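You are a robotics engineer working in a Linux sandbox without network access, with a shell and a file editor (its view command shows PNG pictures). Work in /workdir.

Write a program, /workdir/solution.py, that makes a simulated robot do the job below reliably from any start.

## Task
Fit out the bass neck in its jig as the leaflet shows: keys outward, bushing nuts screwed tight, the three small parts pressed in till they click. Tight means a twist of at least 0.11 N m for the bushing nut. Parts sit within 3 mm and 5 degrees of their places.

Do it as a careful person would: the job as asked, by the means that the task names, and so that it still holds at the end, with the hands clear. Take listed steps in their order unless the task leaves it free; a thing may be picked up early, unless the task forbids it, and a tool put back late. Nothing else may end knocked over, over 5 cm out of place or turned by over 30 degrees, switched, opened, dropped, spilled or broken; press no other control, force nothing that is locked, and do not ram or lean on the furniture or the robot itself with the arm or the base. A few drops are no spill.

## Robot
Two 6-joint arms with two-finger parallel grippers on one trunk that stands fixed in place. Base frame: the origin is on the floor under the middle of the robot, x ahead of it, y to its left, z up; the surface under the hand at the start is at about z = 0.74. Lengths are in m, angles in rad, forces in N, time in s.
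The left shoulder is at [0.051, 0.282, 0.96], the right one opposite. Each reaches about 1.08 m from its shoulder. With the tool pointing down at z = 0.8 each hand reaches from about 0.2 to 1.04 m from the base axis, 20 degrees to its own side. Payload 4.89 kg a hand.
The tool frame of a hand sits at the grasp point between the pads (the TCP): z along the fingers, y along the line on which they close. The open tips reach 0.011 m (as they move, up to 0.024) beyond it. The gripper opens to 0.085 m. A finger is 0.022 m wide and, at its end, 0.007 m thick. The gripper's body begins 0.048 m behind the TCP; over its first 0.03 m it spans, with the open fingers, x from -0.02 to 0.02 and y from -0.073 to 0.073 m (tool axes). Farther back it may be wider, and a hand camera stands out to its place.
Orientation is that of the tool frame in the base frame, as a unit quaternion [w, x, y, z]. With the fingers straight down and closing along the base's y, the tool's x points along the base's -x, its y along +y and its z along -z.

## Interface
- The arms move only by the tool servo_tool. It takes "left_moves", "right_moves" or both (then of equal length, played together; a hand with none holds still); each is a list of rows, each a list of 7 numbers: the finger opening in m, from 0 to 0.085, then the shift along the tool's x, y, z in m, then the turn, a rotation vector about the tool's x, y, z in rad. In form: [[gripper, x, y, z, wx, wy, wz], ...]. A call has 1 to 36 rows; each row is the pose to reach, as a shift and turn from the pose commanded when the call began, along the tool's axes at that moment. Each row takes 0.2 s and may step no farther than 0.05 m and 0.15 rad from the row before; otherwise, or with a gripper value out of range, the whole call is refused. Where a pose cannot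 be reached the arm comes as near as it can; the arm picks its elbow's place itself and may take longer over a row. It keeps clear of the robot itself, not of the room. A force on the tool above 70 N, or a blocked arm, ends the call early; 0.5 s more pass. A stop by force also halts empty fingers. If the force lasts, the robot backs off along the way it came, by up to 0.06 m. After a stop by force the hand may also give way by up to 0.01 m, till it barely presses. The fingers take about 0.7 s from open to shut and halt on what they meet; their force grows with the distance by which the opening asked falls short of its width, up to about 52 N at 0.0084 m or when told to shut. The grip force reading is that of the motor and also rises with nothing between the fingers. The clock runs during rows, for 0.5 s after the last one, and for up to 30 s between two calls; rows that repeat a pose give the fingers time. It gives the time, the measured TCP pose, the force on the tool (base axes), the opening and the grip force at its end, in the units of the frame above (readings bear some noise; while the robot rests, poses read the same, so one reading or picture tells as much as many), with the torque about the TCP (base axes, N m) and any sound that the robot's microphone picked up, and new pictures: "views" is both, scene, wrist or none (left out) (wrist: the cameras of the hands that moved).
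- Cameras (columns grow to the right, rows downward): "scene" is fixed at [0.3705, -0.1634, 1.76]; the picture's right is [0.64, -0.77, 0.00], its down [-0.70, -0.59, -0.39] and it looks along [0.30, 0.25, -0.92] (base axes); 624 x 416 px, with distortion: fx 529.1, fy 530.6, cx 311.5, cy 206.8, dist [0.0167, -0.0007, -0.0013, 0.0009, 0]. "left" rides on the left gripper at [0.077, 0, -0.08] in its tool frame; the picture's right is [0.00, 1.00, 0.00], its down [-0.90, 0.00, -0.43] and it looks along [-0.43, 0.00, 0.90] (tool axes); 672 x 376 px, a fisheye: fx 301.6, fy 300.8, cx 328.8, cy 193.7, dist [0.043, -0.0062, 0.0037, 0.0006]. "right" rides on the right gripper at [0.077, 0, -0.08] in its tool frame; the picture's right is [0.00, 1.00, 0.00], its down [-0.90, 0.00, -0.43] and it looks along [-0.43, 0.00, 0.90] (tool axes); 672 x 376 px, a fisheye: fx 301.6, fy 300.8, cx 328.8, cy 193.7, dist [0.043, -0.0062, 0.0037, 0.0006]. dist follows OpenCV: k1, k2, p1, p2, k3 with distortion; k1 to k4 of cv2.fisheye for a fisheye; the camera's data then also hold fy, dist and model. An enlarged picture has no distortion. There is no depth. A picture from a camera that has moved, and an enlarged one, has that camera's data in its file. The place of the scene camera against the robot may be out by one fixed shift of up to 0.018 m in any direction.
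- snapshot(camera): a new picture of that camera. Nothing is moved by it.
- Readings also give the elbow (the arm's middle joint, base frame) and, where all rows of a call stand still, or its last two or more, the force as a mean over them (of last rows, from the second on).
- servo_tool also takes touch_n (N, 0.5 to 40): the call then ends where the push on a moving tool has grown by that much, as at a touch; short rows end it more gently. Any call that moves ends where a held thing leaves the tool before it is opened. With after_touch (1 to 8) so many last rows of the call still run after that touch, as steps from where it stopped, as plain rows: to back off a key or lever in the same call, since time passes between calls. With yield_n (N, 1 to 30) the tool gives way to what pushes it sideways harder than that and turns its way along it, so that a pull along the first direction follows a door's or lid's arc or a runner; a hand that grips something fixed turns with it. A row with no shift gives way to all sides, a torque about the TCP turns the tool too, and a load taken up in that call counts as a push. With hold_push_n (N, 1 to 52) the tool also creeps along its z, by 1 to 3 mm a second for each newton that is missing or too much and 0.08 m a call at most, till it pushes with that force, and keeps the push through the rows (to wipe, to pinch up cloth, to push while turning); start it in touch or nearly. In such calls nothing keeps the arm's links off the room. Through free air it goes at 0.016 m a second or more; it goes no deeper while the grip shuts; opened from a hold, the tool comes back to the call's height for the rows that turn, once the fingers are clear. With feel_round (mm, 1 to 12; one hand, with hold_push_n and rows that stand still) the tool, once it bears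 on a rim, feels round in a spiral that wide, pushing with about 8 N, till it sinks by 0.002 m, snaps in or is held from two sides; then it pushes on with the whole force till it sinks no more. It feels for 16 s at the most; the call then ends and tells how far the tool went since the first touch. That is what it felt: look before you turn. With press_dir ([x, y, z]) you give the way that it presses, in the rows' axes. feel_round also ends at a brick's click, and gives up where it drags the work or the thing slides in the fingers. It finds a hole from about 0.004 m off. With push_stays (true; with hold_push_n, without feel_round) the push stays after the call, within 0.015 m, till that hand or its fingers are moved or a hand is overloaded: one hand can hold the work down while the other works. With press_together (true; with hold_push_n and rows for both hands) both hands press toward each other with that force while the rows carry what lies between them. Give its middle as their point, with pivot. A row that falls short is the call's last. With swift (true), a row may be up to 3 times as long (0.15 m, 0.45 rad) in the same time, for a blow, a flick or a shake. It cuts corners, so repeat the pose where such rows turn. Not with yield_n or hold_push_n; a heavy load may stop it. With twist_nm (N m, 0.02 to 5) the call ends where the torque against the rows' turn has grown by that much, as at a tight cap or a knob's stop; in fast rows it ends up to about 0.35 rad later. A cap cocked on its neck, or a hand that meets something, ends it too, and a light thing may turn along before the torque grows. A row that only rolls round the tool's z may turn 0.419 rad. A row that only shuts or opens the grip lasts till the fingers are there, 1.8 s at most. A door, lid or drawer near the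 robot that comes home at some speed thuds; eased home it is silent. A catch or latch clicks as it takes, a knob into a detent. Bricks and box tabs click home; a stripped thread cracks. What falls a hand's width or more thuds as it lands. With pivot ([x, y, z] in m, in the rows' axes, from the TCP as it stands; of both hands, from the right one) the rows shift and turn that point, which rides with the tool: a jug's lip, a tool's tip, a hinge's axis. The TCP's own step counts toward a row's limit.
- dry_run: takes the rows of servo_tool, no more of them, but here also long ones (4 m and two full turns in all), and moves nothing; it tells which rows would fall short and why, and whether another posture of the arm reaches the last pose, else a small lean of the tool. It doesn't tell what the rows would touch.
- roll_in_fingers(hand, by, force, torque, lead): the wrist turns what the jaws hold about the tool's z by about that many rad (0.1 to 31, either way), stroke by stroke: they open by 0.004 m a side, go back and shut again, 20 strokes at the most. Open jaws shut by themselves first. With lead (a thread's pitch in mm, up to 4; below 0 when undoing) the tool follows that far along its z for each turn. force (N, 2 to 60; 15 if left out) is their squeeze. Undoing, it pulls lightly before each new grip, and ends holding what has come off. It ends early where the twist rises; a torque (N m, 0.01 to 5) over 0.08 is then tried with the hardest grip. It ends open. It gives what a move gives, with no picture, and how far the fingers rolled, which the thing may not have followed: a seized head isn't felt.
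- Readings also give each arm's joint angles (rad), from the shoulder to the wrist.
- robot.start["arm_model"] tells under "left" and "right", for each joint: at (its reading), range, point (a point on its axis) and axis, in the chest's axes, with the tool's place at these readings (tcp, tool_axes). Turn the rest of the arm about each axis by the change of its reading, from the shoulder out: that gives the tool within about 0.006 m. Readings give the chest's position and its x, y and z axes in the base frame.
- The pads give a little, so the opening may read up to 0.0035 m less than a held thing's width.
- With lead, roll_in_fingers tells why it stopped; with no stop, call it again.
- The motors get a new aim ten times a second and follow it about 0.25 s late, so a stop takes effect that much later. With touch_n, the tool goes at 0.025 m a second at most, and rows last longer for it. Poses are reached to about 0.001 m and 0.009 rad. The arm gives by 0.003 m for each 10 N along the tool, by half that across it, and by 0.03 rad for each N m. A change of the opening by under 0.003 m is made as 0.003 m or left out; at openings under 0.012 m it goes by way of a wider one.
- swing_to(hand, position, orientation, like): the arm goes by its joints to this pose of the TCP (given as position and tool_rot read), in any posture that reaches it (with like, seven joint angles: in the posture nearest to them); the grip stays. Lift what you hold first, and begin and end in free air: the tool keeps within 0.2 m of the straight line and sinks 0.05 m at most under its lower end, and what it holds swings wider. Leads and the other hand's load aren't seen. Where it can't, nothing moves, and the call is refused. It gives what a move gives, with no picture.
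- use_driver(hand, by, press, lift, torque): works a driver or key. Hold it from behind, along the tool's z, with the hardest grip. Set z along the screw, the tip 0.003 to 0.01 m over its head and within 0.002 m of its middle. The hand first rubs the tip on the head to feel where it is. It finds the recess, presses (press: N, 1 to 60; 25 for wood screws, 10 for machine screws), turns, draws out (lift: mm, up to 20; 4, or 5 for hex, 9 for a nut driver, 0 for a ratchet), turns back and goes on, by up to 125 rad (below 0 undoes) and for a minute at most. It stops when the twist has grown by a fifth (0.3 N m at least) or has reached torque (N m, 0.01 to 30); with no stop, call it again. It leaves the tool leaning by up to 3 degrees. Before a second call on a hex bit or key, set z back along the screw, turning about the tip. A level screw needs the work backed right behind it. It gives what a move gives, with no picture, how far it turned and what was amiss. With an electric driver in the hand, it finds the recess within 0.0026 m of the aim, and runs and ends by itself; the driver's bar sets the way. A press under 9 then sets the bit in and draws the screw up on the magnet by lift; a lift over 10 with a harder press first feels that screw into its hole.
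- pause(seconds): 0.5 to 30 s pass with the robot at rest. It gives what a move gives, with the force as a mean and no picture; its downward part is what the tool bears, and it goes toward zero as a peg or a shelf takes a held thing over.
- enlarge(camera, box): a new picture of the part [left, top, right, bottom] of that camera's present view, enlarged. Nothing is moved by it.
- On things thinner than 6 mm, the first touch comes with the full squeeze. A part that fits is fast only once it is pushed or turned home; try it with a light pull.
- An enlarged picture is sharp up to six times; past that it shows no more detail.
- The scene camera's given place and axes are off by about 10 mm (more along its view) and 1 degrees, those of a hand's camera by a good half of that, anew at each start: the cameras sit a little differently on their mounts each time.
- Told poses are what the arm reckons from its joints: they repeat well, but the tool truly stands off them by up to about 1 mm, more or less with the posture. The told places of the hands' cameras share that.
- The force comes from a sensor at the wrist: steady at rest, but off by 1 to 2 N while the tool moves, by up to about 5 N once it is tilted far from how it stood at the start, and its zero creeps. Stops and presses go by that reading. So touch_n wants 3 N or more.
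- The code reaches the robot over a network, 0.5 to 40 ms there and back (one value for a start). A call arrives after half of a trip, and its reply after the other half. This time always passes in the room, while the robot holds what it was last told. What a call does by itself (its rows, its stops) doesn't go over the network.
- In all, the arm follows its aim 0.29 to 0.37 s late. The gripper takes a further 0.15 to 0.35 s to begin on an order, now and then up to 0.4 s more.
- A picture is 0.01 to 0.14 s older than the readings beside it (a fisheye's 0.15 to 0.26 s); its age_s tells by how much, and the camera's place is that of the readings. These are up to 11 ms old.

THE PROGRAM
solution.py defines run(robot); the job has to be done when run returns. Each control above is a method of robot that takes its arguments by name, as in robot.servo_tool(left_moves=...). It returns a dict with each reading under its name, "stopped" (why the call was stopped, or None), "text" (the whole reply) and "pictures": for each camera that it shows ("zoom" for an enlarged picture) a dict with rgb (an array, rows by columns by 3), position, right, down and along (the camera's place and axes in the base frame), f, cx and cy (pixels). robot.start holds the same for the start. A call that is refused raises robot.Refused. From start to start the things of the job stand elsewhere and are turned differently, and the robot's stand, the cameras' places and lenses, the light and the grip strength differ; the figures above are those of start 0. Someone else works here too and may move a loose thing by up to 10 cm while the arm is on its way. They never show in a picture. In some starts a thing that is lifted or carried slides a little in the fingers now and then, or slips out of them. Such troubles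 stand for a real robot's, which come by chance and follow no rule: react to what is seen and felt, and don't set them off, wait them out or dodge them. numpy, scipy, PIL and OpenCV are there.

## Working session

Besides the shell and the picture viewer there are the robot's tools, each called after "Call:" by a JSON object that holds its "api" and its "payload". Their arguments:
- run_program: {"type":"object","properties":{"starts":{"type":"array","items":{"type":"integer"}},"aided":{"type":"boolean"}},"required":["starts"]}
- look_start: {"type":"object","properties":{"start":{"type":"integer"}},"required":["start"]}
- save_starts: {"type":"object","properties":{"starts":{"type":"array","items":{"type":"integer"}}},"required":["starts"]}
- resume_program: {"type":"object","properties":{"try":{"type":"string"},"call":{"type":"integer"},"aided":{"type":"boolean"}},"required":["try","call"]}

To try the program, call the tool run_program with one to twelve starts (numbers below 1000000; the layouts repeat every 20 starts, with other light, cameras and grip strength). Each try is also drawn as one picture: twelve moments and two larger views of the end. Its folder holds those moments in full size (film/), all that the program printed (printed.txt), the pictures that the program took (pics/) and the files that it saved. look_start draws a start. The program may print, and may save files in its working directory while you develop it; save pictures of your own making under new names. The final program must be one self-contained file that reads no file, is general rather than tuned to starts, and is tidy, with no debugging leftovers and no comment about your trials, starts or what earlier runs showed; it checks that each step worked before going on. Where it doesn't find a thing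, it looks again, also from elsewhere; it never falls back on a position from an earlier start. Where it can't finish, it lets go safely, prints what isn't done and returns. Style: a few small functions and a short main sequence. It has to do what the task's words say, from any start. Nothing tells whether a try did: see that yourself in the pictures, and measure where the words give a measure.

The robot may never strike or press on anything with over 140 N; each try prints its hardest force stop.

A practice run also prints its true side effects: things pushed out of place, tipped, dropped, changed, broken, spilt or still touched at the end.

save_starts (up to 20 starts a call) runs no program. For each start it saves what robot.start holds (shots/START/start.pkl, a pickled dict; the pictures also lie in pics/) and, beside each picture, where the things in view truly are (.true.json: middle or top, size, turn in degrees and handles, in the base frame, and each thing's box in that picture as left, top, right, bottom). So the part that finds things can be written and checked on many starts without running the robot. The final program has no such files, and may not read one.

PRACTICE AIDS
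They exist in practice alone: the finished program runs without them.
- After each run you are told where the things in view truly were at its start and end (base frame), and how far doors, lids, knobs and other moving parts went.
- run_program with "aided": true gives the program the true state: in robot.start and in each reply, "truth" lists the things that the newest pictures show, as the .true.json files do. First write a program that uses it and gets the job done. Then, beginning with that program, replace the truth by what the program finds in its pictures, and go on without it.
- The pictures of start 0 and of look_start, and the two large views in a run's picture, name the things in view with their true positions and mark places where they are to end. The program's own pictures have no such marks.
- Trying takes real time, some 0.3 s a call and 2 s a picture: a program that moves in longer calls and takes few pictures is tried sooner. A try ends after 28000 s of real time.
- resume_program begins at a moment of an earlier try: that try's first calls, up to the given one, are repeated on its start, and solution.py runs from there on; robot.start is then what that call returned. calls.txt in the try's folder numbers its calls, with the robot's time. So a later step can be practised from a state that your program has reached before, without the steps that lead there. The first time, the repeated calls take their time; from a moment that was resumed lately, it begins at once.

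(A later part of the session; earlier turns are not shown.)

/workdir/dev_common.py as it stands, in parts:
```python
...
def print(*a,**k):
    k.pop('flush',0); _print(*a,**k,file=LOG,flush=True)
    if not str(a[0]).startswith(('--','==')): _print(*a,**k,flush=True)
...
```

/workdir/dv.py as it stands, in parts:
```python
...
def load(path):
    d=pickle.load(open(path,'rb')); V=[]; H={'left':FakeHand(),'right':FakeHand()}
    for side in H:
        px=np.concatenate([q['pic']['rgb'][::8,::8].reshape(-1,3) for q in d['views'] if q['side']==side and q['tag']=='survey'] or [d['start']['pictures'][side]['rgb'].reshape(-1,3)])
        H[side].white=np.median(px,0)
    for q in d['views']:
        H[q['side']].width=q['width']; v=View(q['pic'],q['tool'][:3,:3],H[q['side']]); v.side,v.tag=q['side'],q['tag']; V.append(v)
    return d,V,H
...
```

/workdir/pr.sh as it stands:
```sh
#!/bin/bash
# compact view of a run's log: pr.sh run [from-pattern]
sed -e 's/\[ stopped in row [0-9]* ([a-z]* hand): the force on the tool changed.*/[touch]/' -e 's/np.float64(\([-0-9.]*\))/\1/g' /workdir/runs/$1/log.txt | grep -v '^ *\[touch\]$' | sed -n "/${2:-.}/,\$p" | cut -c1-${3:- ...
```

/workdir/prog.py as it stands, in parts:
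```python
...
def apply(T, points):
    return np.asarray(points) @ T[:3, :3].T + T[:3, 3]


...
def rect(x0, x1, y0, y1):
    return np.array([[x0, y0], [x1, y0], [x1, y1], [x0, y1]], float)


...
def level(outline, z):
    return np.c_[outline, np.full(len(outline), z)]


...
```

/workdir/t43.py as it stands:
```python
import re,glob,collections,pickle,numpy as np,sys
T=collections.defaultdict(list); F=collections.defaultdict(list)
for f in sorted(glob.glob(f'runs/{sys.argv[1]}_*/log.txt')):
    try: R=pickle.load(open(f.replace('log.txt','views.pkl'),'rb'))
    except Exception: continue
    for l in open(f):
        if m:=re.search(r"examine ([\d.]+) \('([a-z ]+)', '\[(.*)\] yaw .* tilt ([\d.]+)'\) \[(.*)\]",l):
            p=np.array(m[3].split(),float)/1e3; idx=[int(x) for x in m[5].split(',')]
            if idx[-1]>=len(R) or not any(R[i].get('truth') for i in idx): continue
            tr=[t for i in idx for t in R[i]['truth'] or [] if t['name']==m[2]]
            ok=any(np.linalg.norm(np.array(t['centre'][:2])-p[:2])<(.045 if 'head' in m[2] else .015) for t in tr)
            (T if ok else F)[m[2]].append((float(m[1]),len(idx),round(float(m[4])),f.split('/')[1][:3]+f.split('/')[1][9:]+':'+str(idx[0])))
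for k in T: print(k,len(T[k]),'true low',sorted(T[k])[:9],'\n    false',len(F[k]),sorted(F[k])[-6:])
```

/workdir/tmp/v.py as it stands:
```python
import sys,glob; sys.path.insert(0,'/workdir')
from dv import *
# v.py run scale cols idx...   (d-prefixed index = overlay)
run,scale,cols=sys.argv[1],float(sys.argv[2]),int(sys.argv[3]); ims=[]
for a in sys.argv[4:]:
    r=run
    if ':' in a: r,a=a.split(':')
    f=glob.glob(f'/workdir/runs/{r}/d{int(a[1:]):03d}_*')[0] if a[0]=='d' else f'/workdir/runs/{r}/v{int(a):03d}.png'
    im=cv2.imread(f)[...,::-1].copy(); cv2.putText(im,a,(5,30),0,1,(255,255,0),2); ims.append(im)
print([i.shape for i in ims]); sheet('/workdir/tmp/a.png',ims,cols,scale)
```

```bash
cd /workdir && ./pr.sh 035_start119 "." 170 | grep -v "^ *spot\|sight\|rim \[\|^ *down\|merit\|^ *$" | sed -n '14,400p' | cut -c1-150 | head -190
```

```text
    examine 0.92 ('bushing nut', '[607.3   6.2 746.2] yaw -30.8 tilt 61.8') [69, 70]
    examine 1.16 ('string nut', '[634.5 305.5 755. ] yaw -90.3 tilt 100.2') [71, 72]
== state 0 at call 191, real 401 s, cpu 81 s, sim None
-- step 0 machine head
    examine 1.18 ('machine head', '[394.8  11.8 740.5] yaw 177.5 tilt 0.1') [73, 74]
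    pick left machine head 75 e 0.73 [ 0.3 -0.  -0. ] yaw -63
      grip 9.2 of 9.5 41.9 [-0.3 -0.4 -0.1] [-0.  -0.1  0.3]
    in [ 0.1 -0.  -0.2] [-1.3  0.6  7.4]
    inspect 78 [ 0.2  0.1 -0.8] yaw 0.2 tilt 0.2 0.62
== state 1 at call 235, real 456 s, cpu 82 s, sim None
-- step 1 machine head
    examine 1.20 ('machine head', '[421.3 -81.7 740.5] yaw -173.3 tilt 0.1') [79, 80]
    pick left machine head 81 e 0.68 [ 0.4 -0.  -0. ] yaw 7
      grip 9.2 of 9.5 41.5 [-0.3 -0.4  0.3] [-0.1 -0.1  0.1]
    in [ 0.4 -0.3 -0.1] [-1.5 -0.8  7.7]
    inspect 84 [-0.3 -0.2 -0.3] yaw -0.3 tilt 0.3 0.68
== state 2 at call 272, real 509 s, cpu 83 s, sim None
-- step 2 machine head
    examine 1.10 ('machine head', '[ 412.9 -266.2  740.4] yaw 57.3 tilt 0.2') [85, 86]
    pick right machine head 87 e 0.58 [0.2 0.1 0. ] yaw 87
      grip 9.2 of 9.5 42.0 [ 0.2 -0.6  0. ] [-0.4  0.1  0.3]
    in [-0.2 -0.1  0.1] [-0.8 -0.9  7. ]
    inspect 90 [ 0.1 -0.1  0.2] yaw -0.4 tilt 0.5 0.65
== state 3 at call 316, real 567 s, cpu 84 s, sim None
-- step 3 machine head
    examine 1.12 ('machine head', '[ 507.7 -345.4  740.8] yaw 79.0 tilt 0.4') [91, 92]
    pick right machine head 93 e 0.64 [-0.  -0.2  0. ] yaw 19
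      grip 9.2 of 9.5 41.4 [0.3 0.1 0.1] [ 0.5 -0.3  0.3]
    in [ 0.5  0.3 -0.4] [-0.1 -1.1  6.6]
    inspect 96 [-0.2 -0.3 -0.2] yaw 0.2 tilt 0.4 0.64
== state 4 at call 352, real 614 s, cpu 85 s, sim None
-- step 4 bass neck
    head 0.59 [-0.1 -0.1  0.2] yaw -0.5 tilt 0.9 [97, 98]
    head 0.62 [ 0.5 -0.2 -0.4] yaw -0.5 tilt 0.6 [97, 98]
    head 0.62 [ 0.  -0.4  0.6] yaw -0.2 tilt 0.4 [97, 98]
    head 0.63 [ 0.  -0.3  0.3] yaw 0.8 tilt 0.2 [97, 98]
    examine 1.39 ('truss rod cover', '[547.8 -18.4 752.9] yaw -87.3 tilt 0.3') [99, 100]
    pick right truss rod cover 101 e 0.88 [ 0.1 -0.1  0. ] yaw 3
      grip 34.1 of 34.2 42.1 [ 0.3 -0.5  0.5] [-0.  -0.1 -0.4]
PRACTICE DROP of truss rod cover at [423.4 -48.1 783.8]
Trouble: the truss rod cover has slipped out
== state 5 at call 388, real 668 s, cpu 87 s, sim 823.0
-- step 4 bass neck
    survey 4 [102]
    examine 1.37 ('truss rod cover', '[417.1 -46.3 740.1] yaw -73.4 tilt 0.5') [106, 107]
    head 0.59 [-0.1 -0.1  0.2] yaw -0.7 tilt 0.9 [108, 109]
    head 0.63 [ 0.4 -0.2 -0.6] yaw -0.7 tilt 0.7 [108, 109]
    head 0.61 [ 0.1 -0.4  0.5] yaw -0.1 tilt 0.3 [108, 109]
    head 0.63 [-0.  -0.4  0.4] yaw 0.8 tilt 0.3 [108, 109]
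    neck 0.87 [695.8 -45.5 741. ] yaw -90.6 tilt 0.6 [110, 111, 112]
    pick right bass neck 113 e 0.77 [-0.2 -0.2 -0. ] yaw 89
      grip 46.4 of 46.3 41.6 [ 1.  -0.2  0.6] [ 0.  -0.2 -0.7]
      load [ 0.5  0.  -3.5] [0.03 0.08 0.02]
    neck in [0.6 0.4 0.8] [ 0.8 -0.2 -2. ] [-0.05  0.12 -0.02]
    neck 0.80 [563.9 102.6 772.3] yaw -89.9 tilt 0.6 [116, 117, 118]
    head 0.65 [-0.6  0.   1.1] yaw -1.7 tilt 0.6 [119, 120]
    head 0.56 [ 0.  -0.2  0.5] yaw -0.7 tilt 0.2 [119, 120]
    head 0.63 [-0.4 -0.1  1. ] yaw -0.2 tilt 0.2 [119, 120]
    head 0.63 [ 0.3 -0.3  0.5] yaw 1.1 tilt 0.3 [119, 120]
== state 6 at call 465, real 797 s, cpu 90 s, sim None
-- step 5 bushing nut
    examine 1.04 ('bushing nut', '[607.5   5.9 745.6] yaw -30.3 tilt 59.9') [121, 122]
    pick left bushing nut 123 e 0.73 [ 0.3 -0.1  0. ] yaw -8
      grip 20.5 of 21.7 41.7 [-0.2 -0.7  0. ] [ 0.1 -0.4  0.5]
    set down [367.7  55.2 747.1] yaw -52.6 tilt 59.9 [-1.1 -0.  -1.4] yaw -30 pitch 0
    examine 1.19 ('bushing nut', '[692.8 213.6 740.3] yaw 39.0 tilt 0.6') [125, 126]
    pick left bushing nut 127 e 0.79 [-0.   0.2 -0. ] yaw 9
      grip 16.1 of 16.0 41.8 [-0.1 -0.6 -0.1] [ 0.  -0.2  0.3]
PRACTICE DROP of bushing nut at [628.4 160.8 855.6]
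Trouble: the bushing nut has slipped out
== state 7 at call 517, real 872 s, cpu 93 s, sim 1068.5
-- step 5 bushing nut
    survey 4 [128]
    examine 1.21 ('bushing nut', '[628.9 161.4 763.9] yaw 13.0 tilt 1.0') [132, 133]
    examine 1.20 ('bushing nut', '[628.9 161.3 764.6] yaw 12.8 tilt 1.0') [134, 135]
    pick left bushing nut 136 e 0.78 [ 0.1  0.  -0. ] yaw -17
      grip 16.1 of 16.0 41.6 [-0.2 -0.5  0.3] [-0.  -0.3 -0.2]
    in [ 0.2 -0.3  5.2] [-1.7 -0.2  7.5]
    inspect 139 [-0.1 -0.6  7.3] yaw 0.9 tilt 2.8 0.75
== state 8 at call 562, real 961 s, cpu 105 s, sim None
-- step 6 bushing nut
    examine 1.20 ('bushing nut', '[398.8 165.  740.5] yaw 30.4 tilt 1.3') [140, 141]
    pick left bushing nut 142 e 0.77 [ 0.1 -0.3 -0. ] yaw 0
      grip 16.1 of 16.0 42.0 [-0.2 -0.7 -0.2] [0.3 0.2 0.2]
PRACTICE DROP of bushing nut at [532.9 130.1 867.6]
Trouble: the bushing nut has slipped out
== state 9 at call 589, real 1004 s, cpu 106 s, sim 1194.8
-- step 6 bushing nut
    survey 4 [143]
    examine 0.97 ('bushing nut', '[599.2 192.7 752.9] yaw -81.0 tilt 109.3') [147, 148]
    examine 0.97 ('bushing nut', '[599.2 192.5 752.8] yaw -81.8 tilt 108.6') [149, 150]
    pick left bushing nut 151 e 0.65 [0.1 0.2 0. ] yaw -81
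      grip 0.0 of 21.5 31.9 [ 2.6 -1.4 17.2] [ 3.3 -0.4  7.8]
Trouble: the bushing nut is not in the hand
== state 10 at call 619, real 1088 s, cpu 133 s, sim 1274.7
-- step 6 bushing nut
    survey 4 [152]
    examine 0.98 ('bushing nut', '[602.9 192.9 752.6] yaw -83.6 tilt 108.0') [156, 157]
    examine 0.98 ('bushing nut', '[602.8 192.9 752.8] yaw -84.0 tilt 107.8') [158, 159]
    pick left bushing nut 160 e 0.73 [ 0. -0. -0.] yaw 96
      grip 0.0 of 21.5 32.0 [ 3.5  0.6 13.7] [ 2.5 -0.2  7.2]
Trouble: the bushing nut is not in the hand
== state 11 at call 650, real 1152 s, cpu 143 s, sim 1343.9
-- step 6 bushing nut
    survey 4 [161]
    examine 1.01 ('bushing nut', '[603.6 192.4 752.9] yaw -85.5 tilt 109.2') [165, 166]
    examine 0.62 ('bushing nut', '[560.3 376.6 751.5] yaw 148.6 tilt 100.0') [167, 168]
      more 0.29 ('bushing nut', '[560.3 376.8 751.2] yaw 148.5 tilt 100.1') [167, 168, 169, 170]
    examine 0.45 ('bushing nut', '[516.7  76.5 770.6] yaw -110.5 tilt 57.9') [171, 172]
      more 0.42 ('bushing nut', '[516.9  76.  769.7] yaw -111.4 tilt 56.5') [171, 172, 173, 174]
    examine 0.36 ('bushing nut', '[673.7 341.8 752.1] yaw 21.6 tilt 98.1') [175, 176]
    examine 0.52 ('bushing nut', '[486.4 132.5 767. ] yaw 96.0 tilt 96.5') [177, 178]
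      more 0.34 ('bushing nut', '[496.6 129.4 763.9] yaw -127.0 tilt 3.7') [177, 178, 179, 180]
    survey 25 [181]
    examine 1.00 ('bushing nut', '[603.5 192.3 752.6] yaw -84.2 tilt 109.7') [206, 207]
    examine 0.00 None []
    examine 0.18 ('bushing nut', '[563.8 411.4 752.8] yaw 84.4 tilt 105.4') [208, 209]
    examine 0.38 ('bushing nut', '[816.1  67.6 739.7] yaw 15.9 tilt 59.3') [210, 211]
    examine 0.58 ('bushing nut', '[ 840.2 -259.5  746.6] yaw -33.4 tilt 52.9') [212, 213]
      more 0.36 ('bushing nut', '[ 839.6 -259.6  747.2] yaw -31.6 tilt 53.3') [212, 213, 214, 215]
    examine 0.00 None []
    examine 0.43 ('bushing nut', '[631.2 405.  752. ] yaw 160.5 tilt 100.2') [216, 217]
      more 0.32 ('bushing nut', '[606.2 406.3 759.8] yaw -40.9 tilt 106.7') [216, 217, 218, 219]
    examine 0.72 ('bushing nut', '[ 814.6 -499.5  747.4] yaw -121.7 tilt 63.4') [220]
      more 0.38 ('bushing nut', '[ 815.  -499.8  746.8] yaw -122.1 tilt 63.4') [220, 221]
    examine 0.53 ('bushing nut', '[485.   78.3 775.7] yaw 143.1 tilt 98.6') [222, 223]
      more 0.38 ('bushing nut', '[481.8  78.1 773.8] yaw -1.1 tilt 103.0') [222, 223, 224, 225]
    examine 0.00 None []
    examine 0.00 None []
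    adopt bushing nut [603.6 192.4 752.9] yaw -85.5 tilt 109.2
    examine 0.98 ('bushing nut', '[603.6 192.4 753.3] yaw -84.8 tilt 109.5') [226, 227]
    pick left bushing nut 228 e 0.69 [-0.  -0.1  0. ] yaw -85
      grip 0.0 of 21.5 32.1 [ 3.4 -0.2 15.4] [ 2.4 -0.1  7.2]
Trouble: the bushing nut is not in the hand
== state 12 at call 848, real 1716 s, cpu 302 s, sim 1903.0
-- step 6 bushing nut
    survey 4 [229]
    examine 0.28 ('bushing nut', '[523.5 299.  769.6] yaw -43.8 tilt 104.1') [233, 234]
    examine 0.97 ('bushing nut', '[604.8 192.3 752.6] yaw -87.0 tilt 109.0') [235, 236]
    examine 0.56 ('bushing nut', '[560.1 379.2 751.7] yaw 179.6 tilt 101.8') [237, 238]
      more 0.30 ('bushing nut', '[560.  379.3 751.6] yaw -179.5 tilt 100.9') [237, 238, 239, 240]
    examine 0.44 ('bushing nut', '[525.1 118.7 776.2] yaw 174.3 tilt 109.5') [241, 242]
      more 0.45 ('bushing nut', '[515.9 130.4 775.3] yaw -131.1 tilt 97.2') [241, 242, 243, 244]
    examine 0.44 ('bushing nut', '[526.8  84.6 775.9] yaw 155.9 tilt 100.0') [245, 246]
      more 0.47 ('bushing nut', '[510.9  76.6 798.2] yaw -29.1 tilt 101.7') [245, 246, 247, 248]
    survey 25 [249]
    examine 0.00 None []
    examine 0.00 None []
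    examine 0.99 ('bushing nut', '[604.9 192.2 752.9] yaw -85.9 tilt 109.6') [274, 275]
    examine 0.00 None [276, 277]
    examine 0.42 ('bushing nut', '[490.8 486.7 752. ] yaw 144.9 tilt 101.5') [278, 279]
      more 0.22 ('bushing nut', '[490.9 487.  751.3] yaw 145.2 tilt 101.9') [278, 279, 280, 281]
    examine 0.32 ('bushing nut', '[810.9  70.5 747.4] yaw -33.2 tilt 59.4') [282, 283]
    examine 0.00 None []
    examine 0.51 ('bushing nut', '[ 853.5 -287.8  748.1] yaw -165.5 tilt 62.7') [284, 285]
      more 0.44 ('bushing nut', '[ 853.5 -287.3  748.8] yaw -163.7 tilt 64.3') [284, 285, 286, 287]
    examine 0.53 ('bushing nut', '[633.8 399.6 748.3] yaw 166.4 tilt 101.8') [288, 289]
      more 0.20 ('bushing nut', '[627.7 379.5 751.2] yaw 172.0 tilt 109.8') [288, 289, 290, 291]
    examine 0.49 ('bushing nut', '[485.  131.9 775.8] yaw 141.1 tilt 98.6') [292, 293]
      more 0.33 ('bushing nut', '[491.5 125.1 763.6] yaw -131.0 tilt 8.0') [292, 293, 294, 295]
    examine 0.00 None []
    adopt bushing nut [604.8 192.3 752.6] yaw -87.0 tilt 109.0
    examine 0.94 ('bushing nut', '[604.9 192.1 753.8] yaw -84.7 tilt 109.8') [296, 297]
    pick left bushing nut 298 e 0.68 [-0.2 -0.4 -0. ] yaw 94
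      grip 0.0 of 21.5 32.1 [ 3.1  0.4 13. ] [ 2.4 -0.1  6.5]
Trouble: the bushing nut is not in the hand
== state 13 at call 1052, real 2310 s, cpu 471 s, sim 2488.6
-- step 6 bushing nut
    survey 4 [299]
    examine 0.99 ('bushing nut', '[605.3 191.9 752.1] yaw -87.4 tilt 109.7') [303, 304]
    examine 0.41 ('bushing nut', '[460.  296.3 763.1] yaw -86.3 tilt 104.7') [305, 306]
    examine 0.63 ('bushing nut', '[560.3 376.9 750.9] yaw 150.2 tilt 99.8') [307, 308]
      more 0.31 ('bushing nut', '[560.5 377.3 749.9] yaw 149.5 tilt 99.8') [307, 308, 309, 310]
    examine 0.48 ('bushing nut', '[485.3 125.9 775.6] yaw 156.8 tilt 98.5') [311, 312]
      more 0.30 ('bushing nut', '[484.3 121.8 776. ] yaw 24.2 tilt 110.6') [311, 312, 313, 314]
    examine 0.52 ('bushing nut', '[526.7  87.2 775.5] yaw -173.2 tilt 106.7') [315, 316]
      more 0.47 ('bushing nut', '[510.8  76.1 797.7] yaw -30.6 tilt 101.9') [315, 316, 317, 318]
    examine 0.34 ('bushing nut', '[674.  342.2 751.9] yaw 23.2 tilt 98.3') [319, 320]
    adopt bushing nut [605.3 191.9 752.1] yaw -87.4 tilt 109.7
    examine 0.98 ('bushing nut', '[605.2 191.8 752.3] yaw -88.0 tilt 109.8') [321, 322]
    pick left bushing nut 323 e 0.68 [ 0.  -0.5  0. ] yaw -88
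      grip 20.9 of 21.9 41.5 [0.3 0.4 0.4] [0.1 0.  0.2]
      [ stopped in row 13 (left hand): the held thing left the tool; the commanded pose is now the measured one | heard  ]
Trouble: the bushing nut has slipped out
== state 14 at call 1138, real 2525 s, cpu 524 s, sim 2743.9
-- step 6 bushing nut
    survey 4 [324]
    examine 1.22 ('bushing nut', '[461.4 215.2 767.1] yaw -165.7 tilt 178.2') [328, 329]
    examine 1.21 ('bushing nut', '[461.4 215.1 767. ] yaw -170.7 tilt 178.3') [330, 331]
    pick left bushing nut 332 e 0.60 [0.3 0.3 0. ] yaw 14
```

```bash
cd /workdir && python3 tmp/v.py 035_start101 0.6 2 178 179 && python3 t43.py 035
```

```text
[(672, 672, 3), (672, 672, 3)]
string retainer 8 true low [(0.98, 2, 2, '035119:426'), (1.07, 2, 1, '035119:436'), (1.14, 2, 63, '035119:413'), (1.25, 2, 63, '035119:415'), (1.43, 2, 2, '035101:54'), (1.45, 2, 3, '035119:419'), (1.48, 2, 1, '035119:55'), (1.49, 2, 0, '035119:406')] 
    false 3 [(0.36, 2, 61, '035119:432'), (0.5, 2, 62, '035119:430'), (0.51, 2, 70, '035119:434')]
machine head 16 true low [(1.07, 2, 0, '035101:68'), (1.09, 2, 0, '035101:93'), (1.1, 2, 0, '035119:85'), (1.12, 2, 0, '035119:59'), (1.12, 2, 0, '035119:91'), (1.13, 2, 0, '035101:66'), (1.13, 2, 0, '035101:81'), (1.14, 2, 0, '035119:67'), (1.15, 2, 0, '035101:64')] 
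    false 0 []
bushing nut 60 true low [(0.43, 2, 98, '035101:148'), (0.69, 2, 110, '035101:374'), (0.91, 2, 66, '035119:338'), (0.92, 2, 62, '035119:69'), (0.94, 2, 110, '035119:296'), (0.96, 2, 108, '035101:317'), (0.97, 2, 108, '035101:404'), (0.97, 2, 109, '035119:147'), (0.97, 2, 109, '035119:149')] 
    false 67 [(0.63, 2, 100, '035119:307'), (0.63, 2, 107, '035101:368'), (0.66, 2, 107, '035101:285'), (0.71, 1, 63, '035101:338'), (0.71, 1, 107, '035101:333'), (0.72, 1, 63, '035119:220')]
string nut 9 true low [(1.16, 2, 100, '035119:71'), (1.17, 1, 90, '035101:70'), (1.22, 2, 88, '035119:388'), (1.24, 2, 89, '035119:386'), (1.24, 2, 90, '035119:375'), (1.27, 2, 90, '035119:373'), (1.31, 2, 3, '035119:392'), (1.31, 2, 102, '035119:366'), (1.33, 2, 1, '035119:379')] 
    false 0 []
truss rod cover 5 true low [(1.35, 2, 1, '035119:399'), (1.36, 2, 1, '035119:65'), (1.37, 2, 0, '035119:106'), (1.39, 2, 0, '035119:99'), (1.41, 2, 0, '035101:73')] 
    false 0 []
```

View /workdir/tmp/a.png

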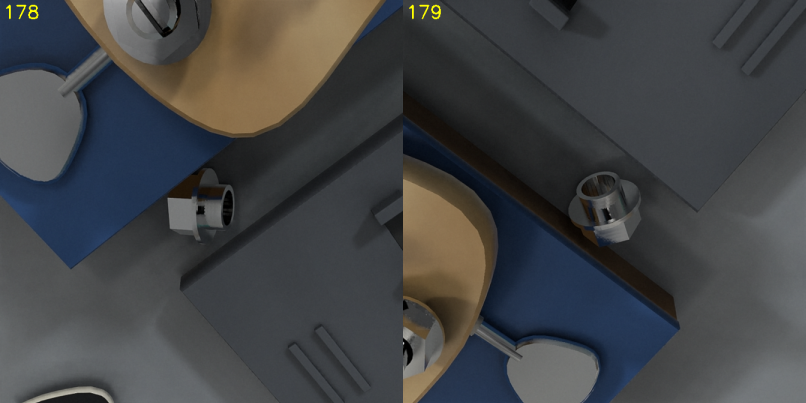

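```bash
cd /workdir && ./pr.sh 035_start119 "state 9 at" 170 | grep -v "^ *spot" | sed -n '1,24p'; grep -n -B3 -A3 "of 21.9" runs/035_start119/log.txt | cut -c1-200; ./pr.sh 035_start119 "state 14 at" 150 | grep -v "^ *spot\|sight\|rim \[\|^ *down\|merit\|^ *$" | head -150
```

```text
== state 9 at call 589, real 1004 s, cpu 106 s, sim 1194.8
    
-- step 6 bushing nut
    survey 4 [143]
    examine 0.97 ('bushing nut', '[599.2 192.7 752.9] yaw -81.0 tilt 109.3') [147, 148]
    examine 0.97 ('bushing nut', '[599.2 192.5 752.8] yaw -81.8 tilt 108.6') [149, 150]
    merit -0.21 of 24
    pick left bushing nut 151 e 0.65 [0.1 0.2 0. ] yaw -81
      down False [ 0.6  0.2 -0.4]
      grip 0.0 of 21.5 31.9 [ 2.6 -1.4 17.2] [ 3.3 -0.4  7.8]
Trouble: the bushing nut is not in the hand
== state 10 at call 619, real 1088 s, cpu 133 s, sim 1274.7
    
-- step 6 bushing nut
    survey 4 [152]
    examine 0.98 ('bushing nut', '[602.9 192.9 752.6] yaw -83.6 tilt 108.0') [156, 157]
    examine 0.98 ('bushing nut', '[602.8 192.9 752.8] yaw -84.0 tilt 107.8') [158, 159]
    merit -0.26 of 32
    pick left bushing nut 160 e 0.73 [ 0. -0. -0.] yaw 96
      down False [-0.2  0.2  1. ]
      grip 0.0 of 21.5 32.0 [ 3.5  0.6 13.7] [ 2.5 -0.2  7.2]
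Trouble: the bushing nut is not in the hand
== state 11 at call 650, real 1152 s, cpu 143 s, sim 1343.9
    
331-    merit -2.91 of 40
332-    pick left bushing nut 323 e 0.68 [ 0.  -0.5  0. ] yaw -88
333-      down False [-0.   0.1  0. ]
334:      grip 20.9 of 21.9 41.5 [0.3 0.4 0.4] [0.1 0.  0.2]
335-    merit 4.13 of 75
336-      [ stopped in row 13 (left hand): the held thing left the tool; the commanded pose is now the measured one | heard  ]
337-Trouble: the bushing nut has slipped out
--
345-    merit 2.35 of 230
346-    pick left bushing nut 332 e 0.60 [0.3 0.3 0. ] yaw 14
347-      down True [-0.   0.2 -2.3]
348:      grip 20.5 of 21.9 19.3 [-1.4  1.4  0.2] [ 0.1  0.2 -1.2]
349-    merit 4.26 of 47
350-PRACTICE DROP of bushing nut at [373.3 234.4 781.2]
351-Trouble: the bushing nut has slipped out
== state 14 at call 1138, real 2525 s, cpu 524 s, sim 2743.9
-- step 6 bushing nut
    survey 4 [324]
    examine 1.22 ('bushing nut', '[461.4 215.2 767.1] yaw -165.7 tilt 178.2') [328, 329]
    examine 1.21 ('bushing nut', '[461.4 215.1 767. ] yaw -170.7 tilt 178.3') [330, 331]
    pick left bushing nut 332 e 0.60 [0.3 0.3 0. ] yaw 14
      grip 20.5 of 21.9 19.3 [-1.4  1.4  0.2] [ 0.1  0.2 -1.2]
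PRACTICE DROP of bushing nut at [373.3 234.4 781.2]
Trouble: the bushing nut has slipped out
== state 15 at call 1178, real 2580 s, cpu 530 s, sim 2821.6
-- step 6 bushing nut
    survey 3 [333]
    examine 1.04 ('bushing nut', '[374.1 234.  745.4] yaw 68.7 tilt 59.3') [336, 337]
    examine 0.91 ('bushing nut', '[366.1  55.4 747.3] yaw -52.5 tilt 66.3') [338, 339]
      more 0.92 ('bushing nut', '[366.1  55.3 747.1] yaw -51.8 tilt 65.3') [338, 339, 340, 341]
    pick left bushing nut 342 e 0.59 [ 0.2 -0.   0. ] yaw -30
      grip 20.5 of 21.7 20.5 [ 0.6 -2.  -0.4] [ 0.2 -0.5  0.2]
    set down [373.5  51.9 741.9] yaw -52.2 tilt 0.0 [ 0.1  0.1 -0.2] yaw -30 pitch 40
    examine 1.19 ('bushing nut', '[375.1  51.6 740.7] yaw 126.8 tilt 0.9') [344, 345]
    pick left bushing nut 346 e 0.72 [ 0.2  0.  -0. ] yaw -23
      grip 16.1 of 16.0 41.4 [ 0.2 -0.1  0.1] [ 0.4 -0.6 -0.5]
    in [ 0.6 -0.2  5.5] [-1.8  0.8  7.8]
    inspect 349 [0.  0.2 6.2] yaw 0.0 tilt 1.1 0.76
== state 16 at call 1263, real 2691 s, cpu 539 s, sim None
-- step 7 bushing nut
    examine 1.06 ('bushing nut', '[740.7  72.5 740.2] yaw -141.3 tilt 0.5') [350, 351]
    pick left bushing nut 352 e 0.80 [0.2 0.2 0. ] yaw 9
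      grip 16.1 of 16.0 41.6 [-0.2  0.8 -0.1] [-0.3 -0.3 -0.3]
    in [-0.2 -0.3  5.2] [-2.6  1.6  9.3]
    inspect 355 [0.3 0.2 6.3] yaw -0.0 tilt 1.4 0.75
== state 17 at call 1305, real 2747 s, cpu 541 s, sim None
-- step 8 bushing nut
    examine 1.06 ('bushing nut', '[374.1 234.1 745.8] yaw 68.8 tilt 59.1') [356, 357]
    pick left bushing nut 358 e 0.66 [-0.1 -0.1 -0. ] yaw 91
      grip 20.5 of 21.7 20.0 [ 0.4  0.9 -1.1] [-0.5  0.6 -0. ]
    set down [340.  251.9 742.5] yaw 7.6 tilt 0.0 [-0.3 -0.7  0. ] yaw 30 pitch 34
    examine 1.20 ('bushing nut', '[340.4 251.1 740.4] yaw -172.6 tilt 0.7') [360, 361]
    pick left bushing nut 362 e 0.75 [ 0.2 -0.3 -0. ] yaw -23
      grip 16.1 of 16.0 41.7 [-0.1  0.4  0.3] [-0.1 -0.1  0.4]
    in [ 0.4 -0.1  4.9] [-2.5  1.6  9.4]
    inspect 365 [ 0.6 -0.   5.6] yaw -0.3 tilt 0.8 0.75
== state 18 at call 1366, real 2825 s, cpu 543 s, sim None
-- step 9 string nut
    examine 1.31 ('string nut', '[636.6 305.3 754.3] yaw -86.0 tilt 101.9') [366, 367]
    pick left string nut 368 e 0.86 [-0.1 -0.1 -0. ] yaw 30
      grip 11.7 of 12.1 42.1 [ 0.   0.3 -0.2] [-0.2  0.2  0.6]
PRACTICE DROP of string nut at [409.3 257.8 816.2]
Trouble: the string nut has slipped out
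== state 19 at call 1391, real 2854 s, cpu 544 s, sim 3195.6
-- step 9 string nut
    survey 4 [369]
    examine 1.27 ('string nut', '[383.7 209.3 743.2] yaw 59.6 tilt 90.2') [373, 374]
    examine 1.24 ('string nut', '[383.8 209.4 742.4] yaw 59.6 tilt 89.5') [375, 376]
    pick left string nut 377 e 0.79 [-0.1 -0.7  0. ] yaw -120
      grip 42.9 of 42.8 25.3 [ 0.1  1.2 -0.4] [-0.3 -0.4  0.4]
    set down [341.4 251.1 744.9] yaw 149.6 tilt 17.5 [ 0.3 -0.1  0.5] yaw -30 pitch -62
    examine 1.33 ('string nut', '[343.9 249.3 739.9] yaw 149.7 tilt 1.2') [379, 380]
    pick left string nut 381 e 0.92 [0.3 0.3 0. ] yaw 60
      grip 5.9 of 6.0 40.7 [ 0.   0.7 -0.1] [ 0.3 -0.4 -0.1]
PRACTICE DROP of string nut at [563.7  -4.9 844.6]
Trouble: the string nut has slipped out
== state 20 at call 1465, real 2942 s, cpu 548 s, sim 3325.6
-- step 9 string nut
    survey 4 [382]
    examine 1.24 ('string nut', '[575.6  12.9 789.6] yaw 91.7 tilt 89.0') [386, 387]
    examine 1.22 ('string nut', '[575.5  12.8 789.8] yaw 91.8 tilt 88.1') [388, 389]
    pick left string nut 390 e 0.82 [ 0.  -0.4  0. ] yaw -88
      grip 42.9 of 42.8 26.5 [-1.5  1.6  7.2] [ 0.2  0.2 -0.1]
    set down [374.8  51.1 740.7] yaw 149.8 tilt 16.1 [-0.1 -0.3  0.3] yaw -30 pitch -62
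    examine 1.31 ('string nut', '[375.5  50.7 739.9] yaw -30.6 tilt 3.3') [392, 393]
    pick right string nut 394 e 0.92 [-0.3  0.2  0. ] yaw 59
      grip 5.9 of 6.0 40.3 [0.3 0.1 0.1] [ 0.2  0.1 -0.1]
    in [-0.1 -0.5  6.3] [ 0.4 -0.3  1.4]
      [ None | heard snap ]
    in [ 0.3  0.4 -0.5] [-2.2 -0.7  9.3]
    inspect 398 [ 0.  -0.6  0.6] yaw -0.2 tilt 0.1 0.92
== state 21 at call 1562, real 3096 s, cpu 561 s, sim None
-- step 10 truss rod cover
    examine 1.35 ('truss rod cover', '[417.2 -46.5 740.2] yaw -73.2 tilt 1.2') [399, 400]
    pick left truss rod cover 401 e 0.83 [ 0.2 -0.2  0. ] yaw -73
      grip 22.0 of 22.0 41.8 [-0.2  0.5  0.8] [ 0.1 -0.3  0.1]
    in [-0.1 -0.4  1.2] [0.4 0.1 8.8]
    inspect 404 [-1.   0.1  3.5] yaw -0.3 tilt 1.1 0.88
    push 20 [ 0.4 -0.4  1.3] [-2.6  1.9 20. ]
      [ None | heard snap ]
    push 35 [-0.1 -0.3  0.3] [-8.1  5.1 34.4]
    inspect 405 [-1.1 -0.   2.2] yaw -0.3 tilt 1.3 0.90
== state 22 at call 1611, real 3172 s, cpu 563 s, sim None
-- step 11 string retainer
    examine 1.49 ('string retainer', '[325.3 141.4 739.9] yaw 172.1 tilt 0.5') [406, 407]
    pick left string retainer 408 e 0.82 [ 0.4 -0.5  0. ] yaw -38
      grip 16.1 of 15.9 42.2 [-0.3  0.5  0.4] [ 0.1 -0.3  0.3]
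PRACTICE DROP of string retainer at [468.3  87.8 825.8]
Trouble: the string retainer has slipped out
== state 23 at call 1638, real 3208 s, cpu 564 s, sim 3633.4
-- step 11 string retainer
    survey 4 [409]
    examine 1.14 ('string retainer', '[395.2  89.4 742.4] yaw -1.8 tilt 63.4') [413, 414]
    examine 1.25 ('string retainer', '[395.3  89.3 741.6] yaw -1.7 tilt 62.9') [415, 416]
    pick left string retainer 417 e 0.86 [ 0.1 -0.3  0. ] yaw -1
      grip 15.6 of 15.9 24.4 [ 1.2 -1.4 -0.4] [ 0.2 -0.4  0.5]
    set down [373.5 101.9 740. ] yaw -30.8 tilt 0.0 [-0.4 -0.1  0.2] yaw -30 pitch 34
    examine 1.45 ('string retainer', '[372.1 102.8 739.9] yaw 154.9 tilt 2.6') [419, 420]
    pick left string retainer 421 e 0.81 [ 0.5 -0.4  0. ] yaw -25
      grip 16.1 of 15.9 41.8 [-0.4  0.4  0.5] [ 0.1 -0.  -0.1]
PRACTICE DROP of string retainer at [563.9  50.9 868.3]
Trouble: the string retainer has slipped out
== state 24 at call 1701, real 3303 s, cpu 569 s, sim 3744.7
-- step 11 string retainer
    survey 4 [422]
    examine 0.98 ('string retainer', '[564.   52.1 784.2] yaw -179.0 tilt 2.3') [426, 427]
      more 0.74 ('string retainer', '[571.   61.6 787.4] yaw -118.6 tilt 59.2') [426, 427, 428, 429]
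    examine 0.50 ('string retainer', '[617.7  83.1 765.6] yaw -105.1 tilt 62.4') [430, 431]
    examine 0.36 ('string retainer', '[623.2 126.7 764.5] yaw 134.4 tilt 60.8') [432, 433]
    examine 0.51 ('string retainer', '[576.2  10.2 799.2] yaw -112.2 tilt 70.4') [434, 435]
    adopt string retainer [571.   61.6 787.4] yaw -118.6 tilt 59.2
    examine 1.07 ('string retainer', '[564.   51.5 785.2] yaw 9.2 tilt 0.8') [436, 437]
    pick left string retainer 438 e 0.77 [ 0.4  1.3 -0. ] yaw -81
      grip 15.2 of 15.9 41.8 [-0.3 -0.1 -0.6] [-0.1 -0.3 -0.1]
    in [ 1.  -0.   1.3] [-1.5  1.5  9. ]
    inspect 441 [0.7 0.7 1.1] yaw -0.0 tilt 1.5 0.89
      [ None | heard snap ]
    push 20 [ 0.4 -0.1  0. ] [-4.7  3.  20.5]
    inspect 442 [ 0.6  0.8 -0.2] yaw 1.6 tilt 1.5 0.89
== state 25 at call 1784, real 3495 s, cpu 600 s, sim None
RESULT left: [] real 3499 s
```

```bash
cd /workdir && python3 tmp/v.py 035_start119 0.5 3 149 150 151 160 228 323
```

```text
[(672, 672, 3), (672, 672, 3), (672, 672, 3), (672, 672, 3), (672, 672, 3), (672, 672, 3)]
```

View /workdir/tmp/a.png

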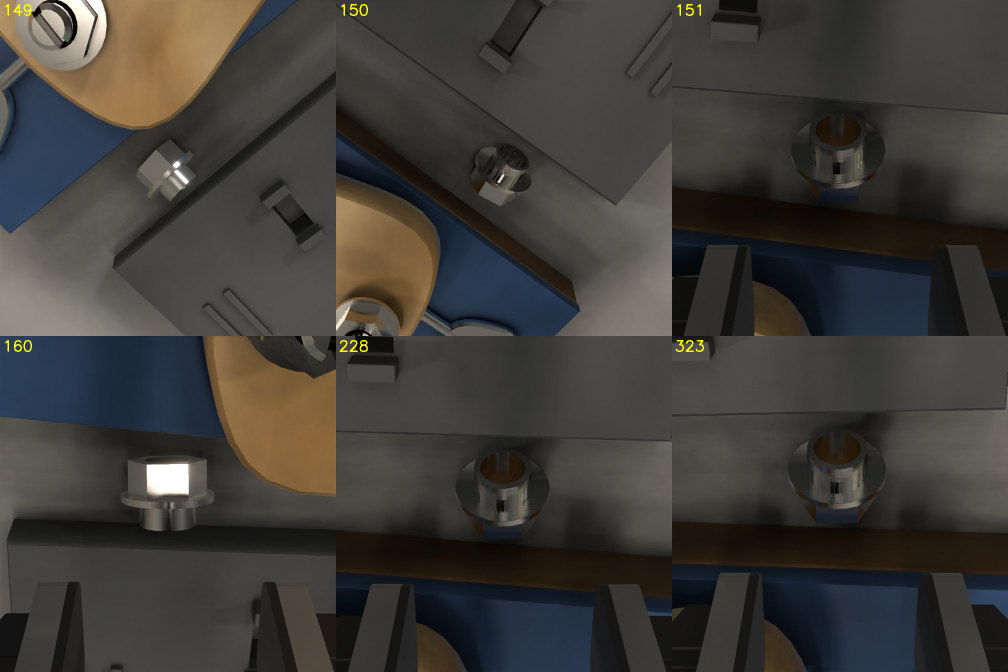

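```bash
cd /workdir && cat > t48.py <<'E'
from t41 import *
import glob,os
seen={}
for f in sorted(glob.glob('runs/*/state00.pkl')):
    run=f.split('/')[1]; lay=int(run.split('start')[1])%20
    try: d=pickle.load(open(f,'rb'))
    except Exception: continue
    th={t[0]:t[1] for t in d['things']}
    if 'jig' in th and 'parts board' in th:
        P=apply(inv(th['jig'])@th['parts board'],level(rect(-.052,.052,-.092,.092),0))*1e3
        P=P[np.argsort(-P[:,0])[:2]]
        seen[lay]=(np.round(-62.7-P[:,0]),np.round(P[:,1]))
for k in sorted(seen): print(k,seen[k])
E
python3 t48.py; grep -h "^ *neck 0\.[0-9]* \[.* 77[0-9]\.[0-9]\]" runs/*/log.txt | awk '{print $(NF-3)}' | sort -n | uniq -c | tr '\n' ';'
```

```text
0 (array([55., 55.]), array([134., -50.]))
1 (array([28., 29.]), array([-109.,   75.]))
2 (array([42., 54.]), array([-112.,   72.]))
3 (array([ 9., 52.]), array([137., -42.]))
4 (array([28., 28.]), array([-109.,   75.]))
5 (array([32., 44.]), array([-124.,   59.]))
6 (array([24., 58.]), array([  57., -124.]))
7 (array([19., 27.]), array([-95.,  88.]))
8 (array([28., 28.]), array([-109.,   75.]))
9 (array([29., 36.]), array([  64., -120.]))
10 (array([37., 38.]), array([-116.,   68.]))
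11 (array([38., 40.]), array([ 95., -89.]))
12 (array([40., 54.]), array([  57., -126.]))
13 (array([45., 49.]), array([  72., -112.]))
14 (array([19., 22.]), array([  64., -120.]))
15 (array([28., 28.]), array([  75., -109.]))
16 (array([28., 29.]), array([  4., 188.]))
17 (array([54., 62.]), array([-62., 122.]))
18 (array([28., 28.]), array([-109.,   75.]))
19 (array([26., 37.]), array([-107.,   77.]))
      1 0.2;      3 0.4;      3 0.5;      2 0.6;      5 0.7;      3 1.0;      1 1.1;      1 1.2;
```

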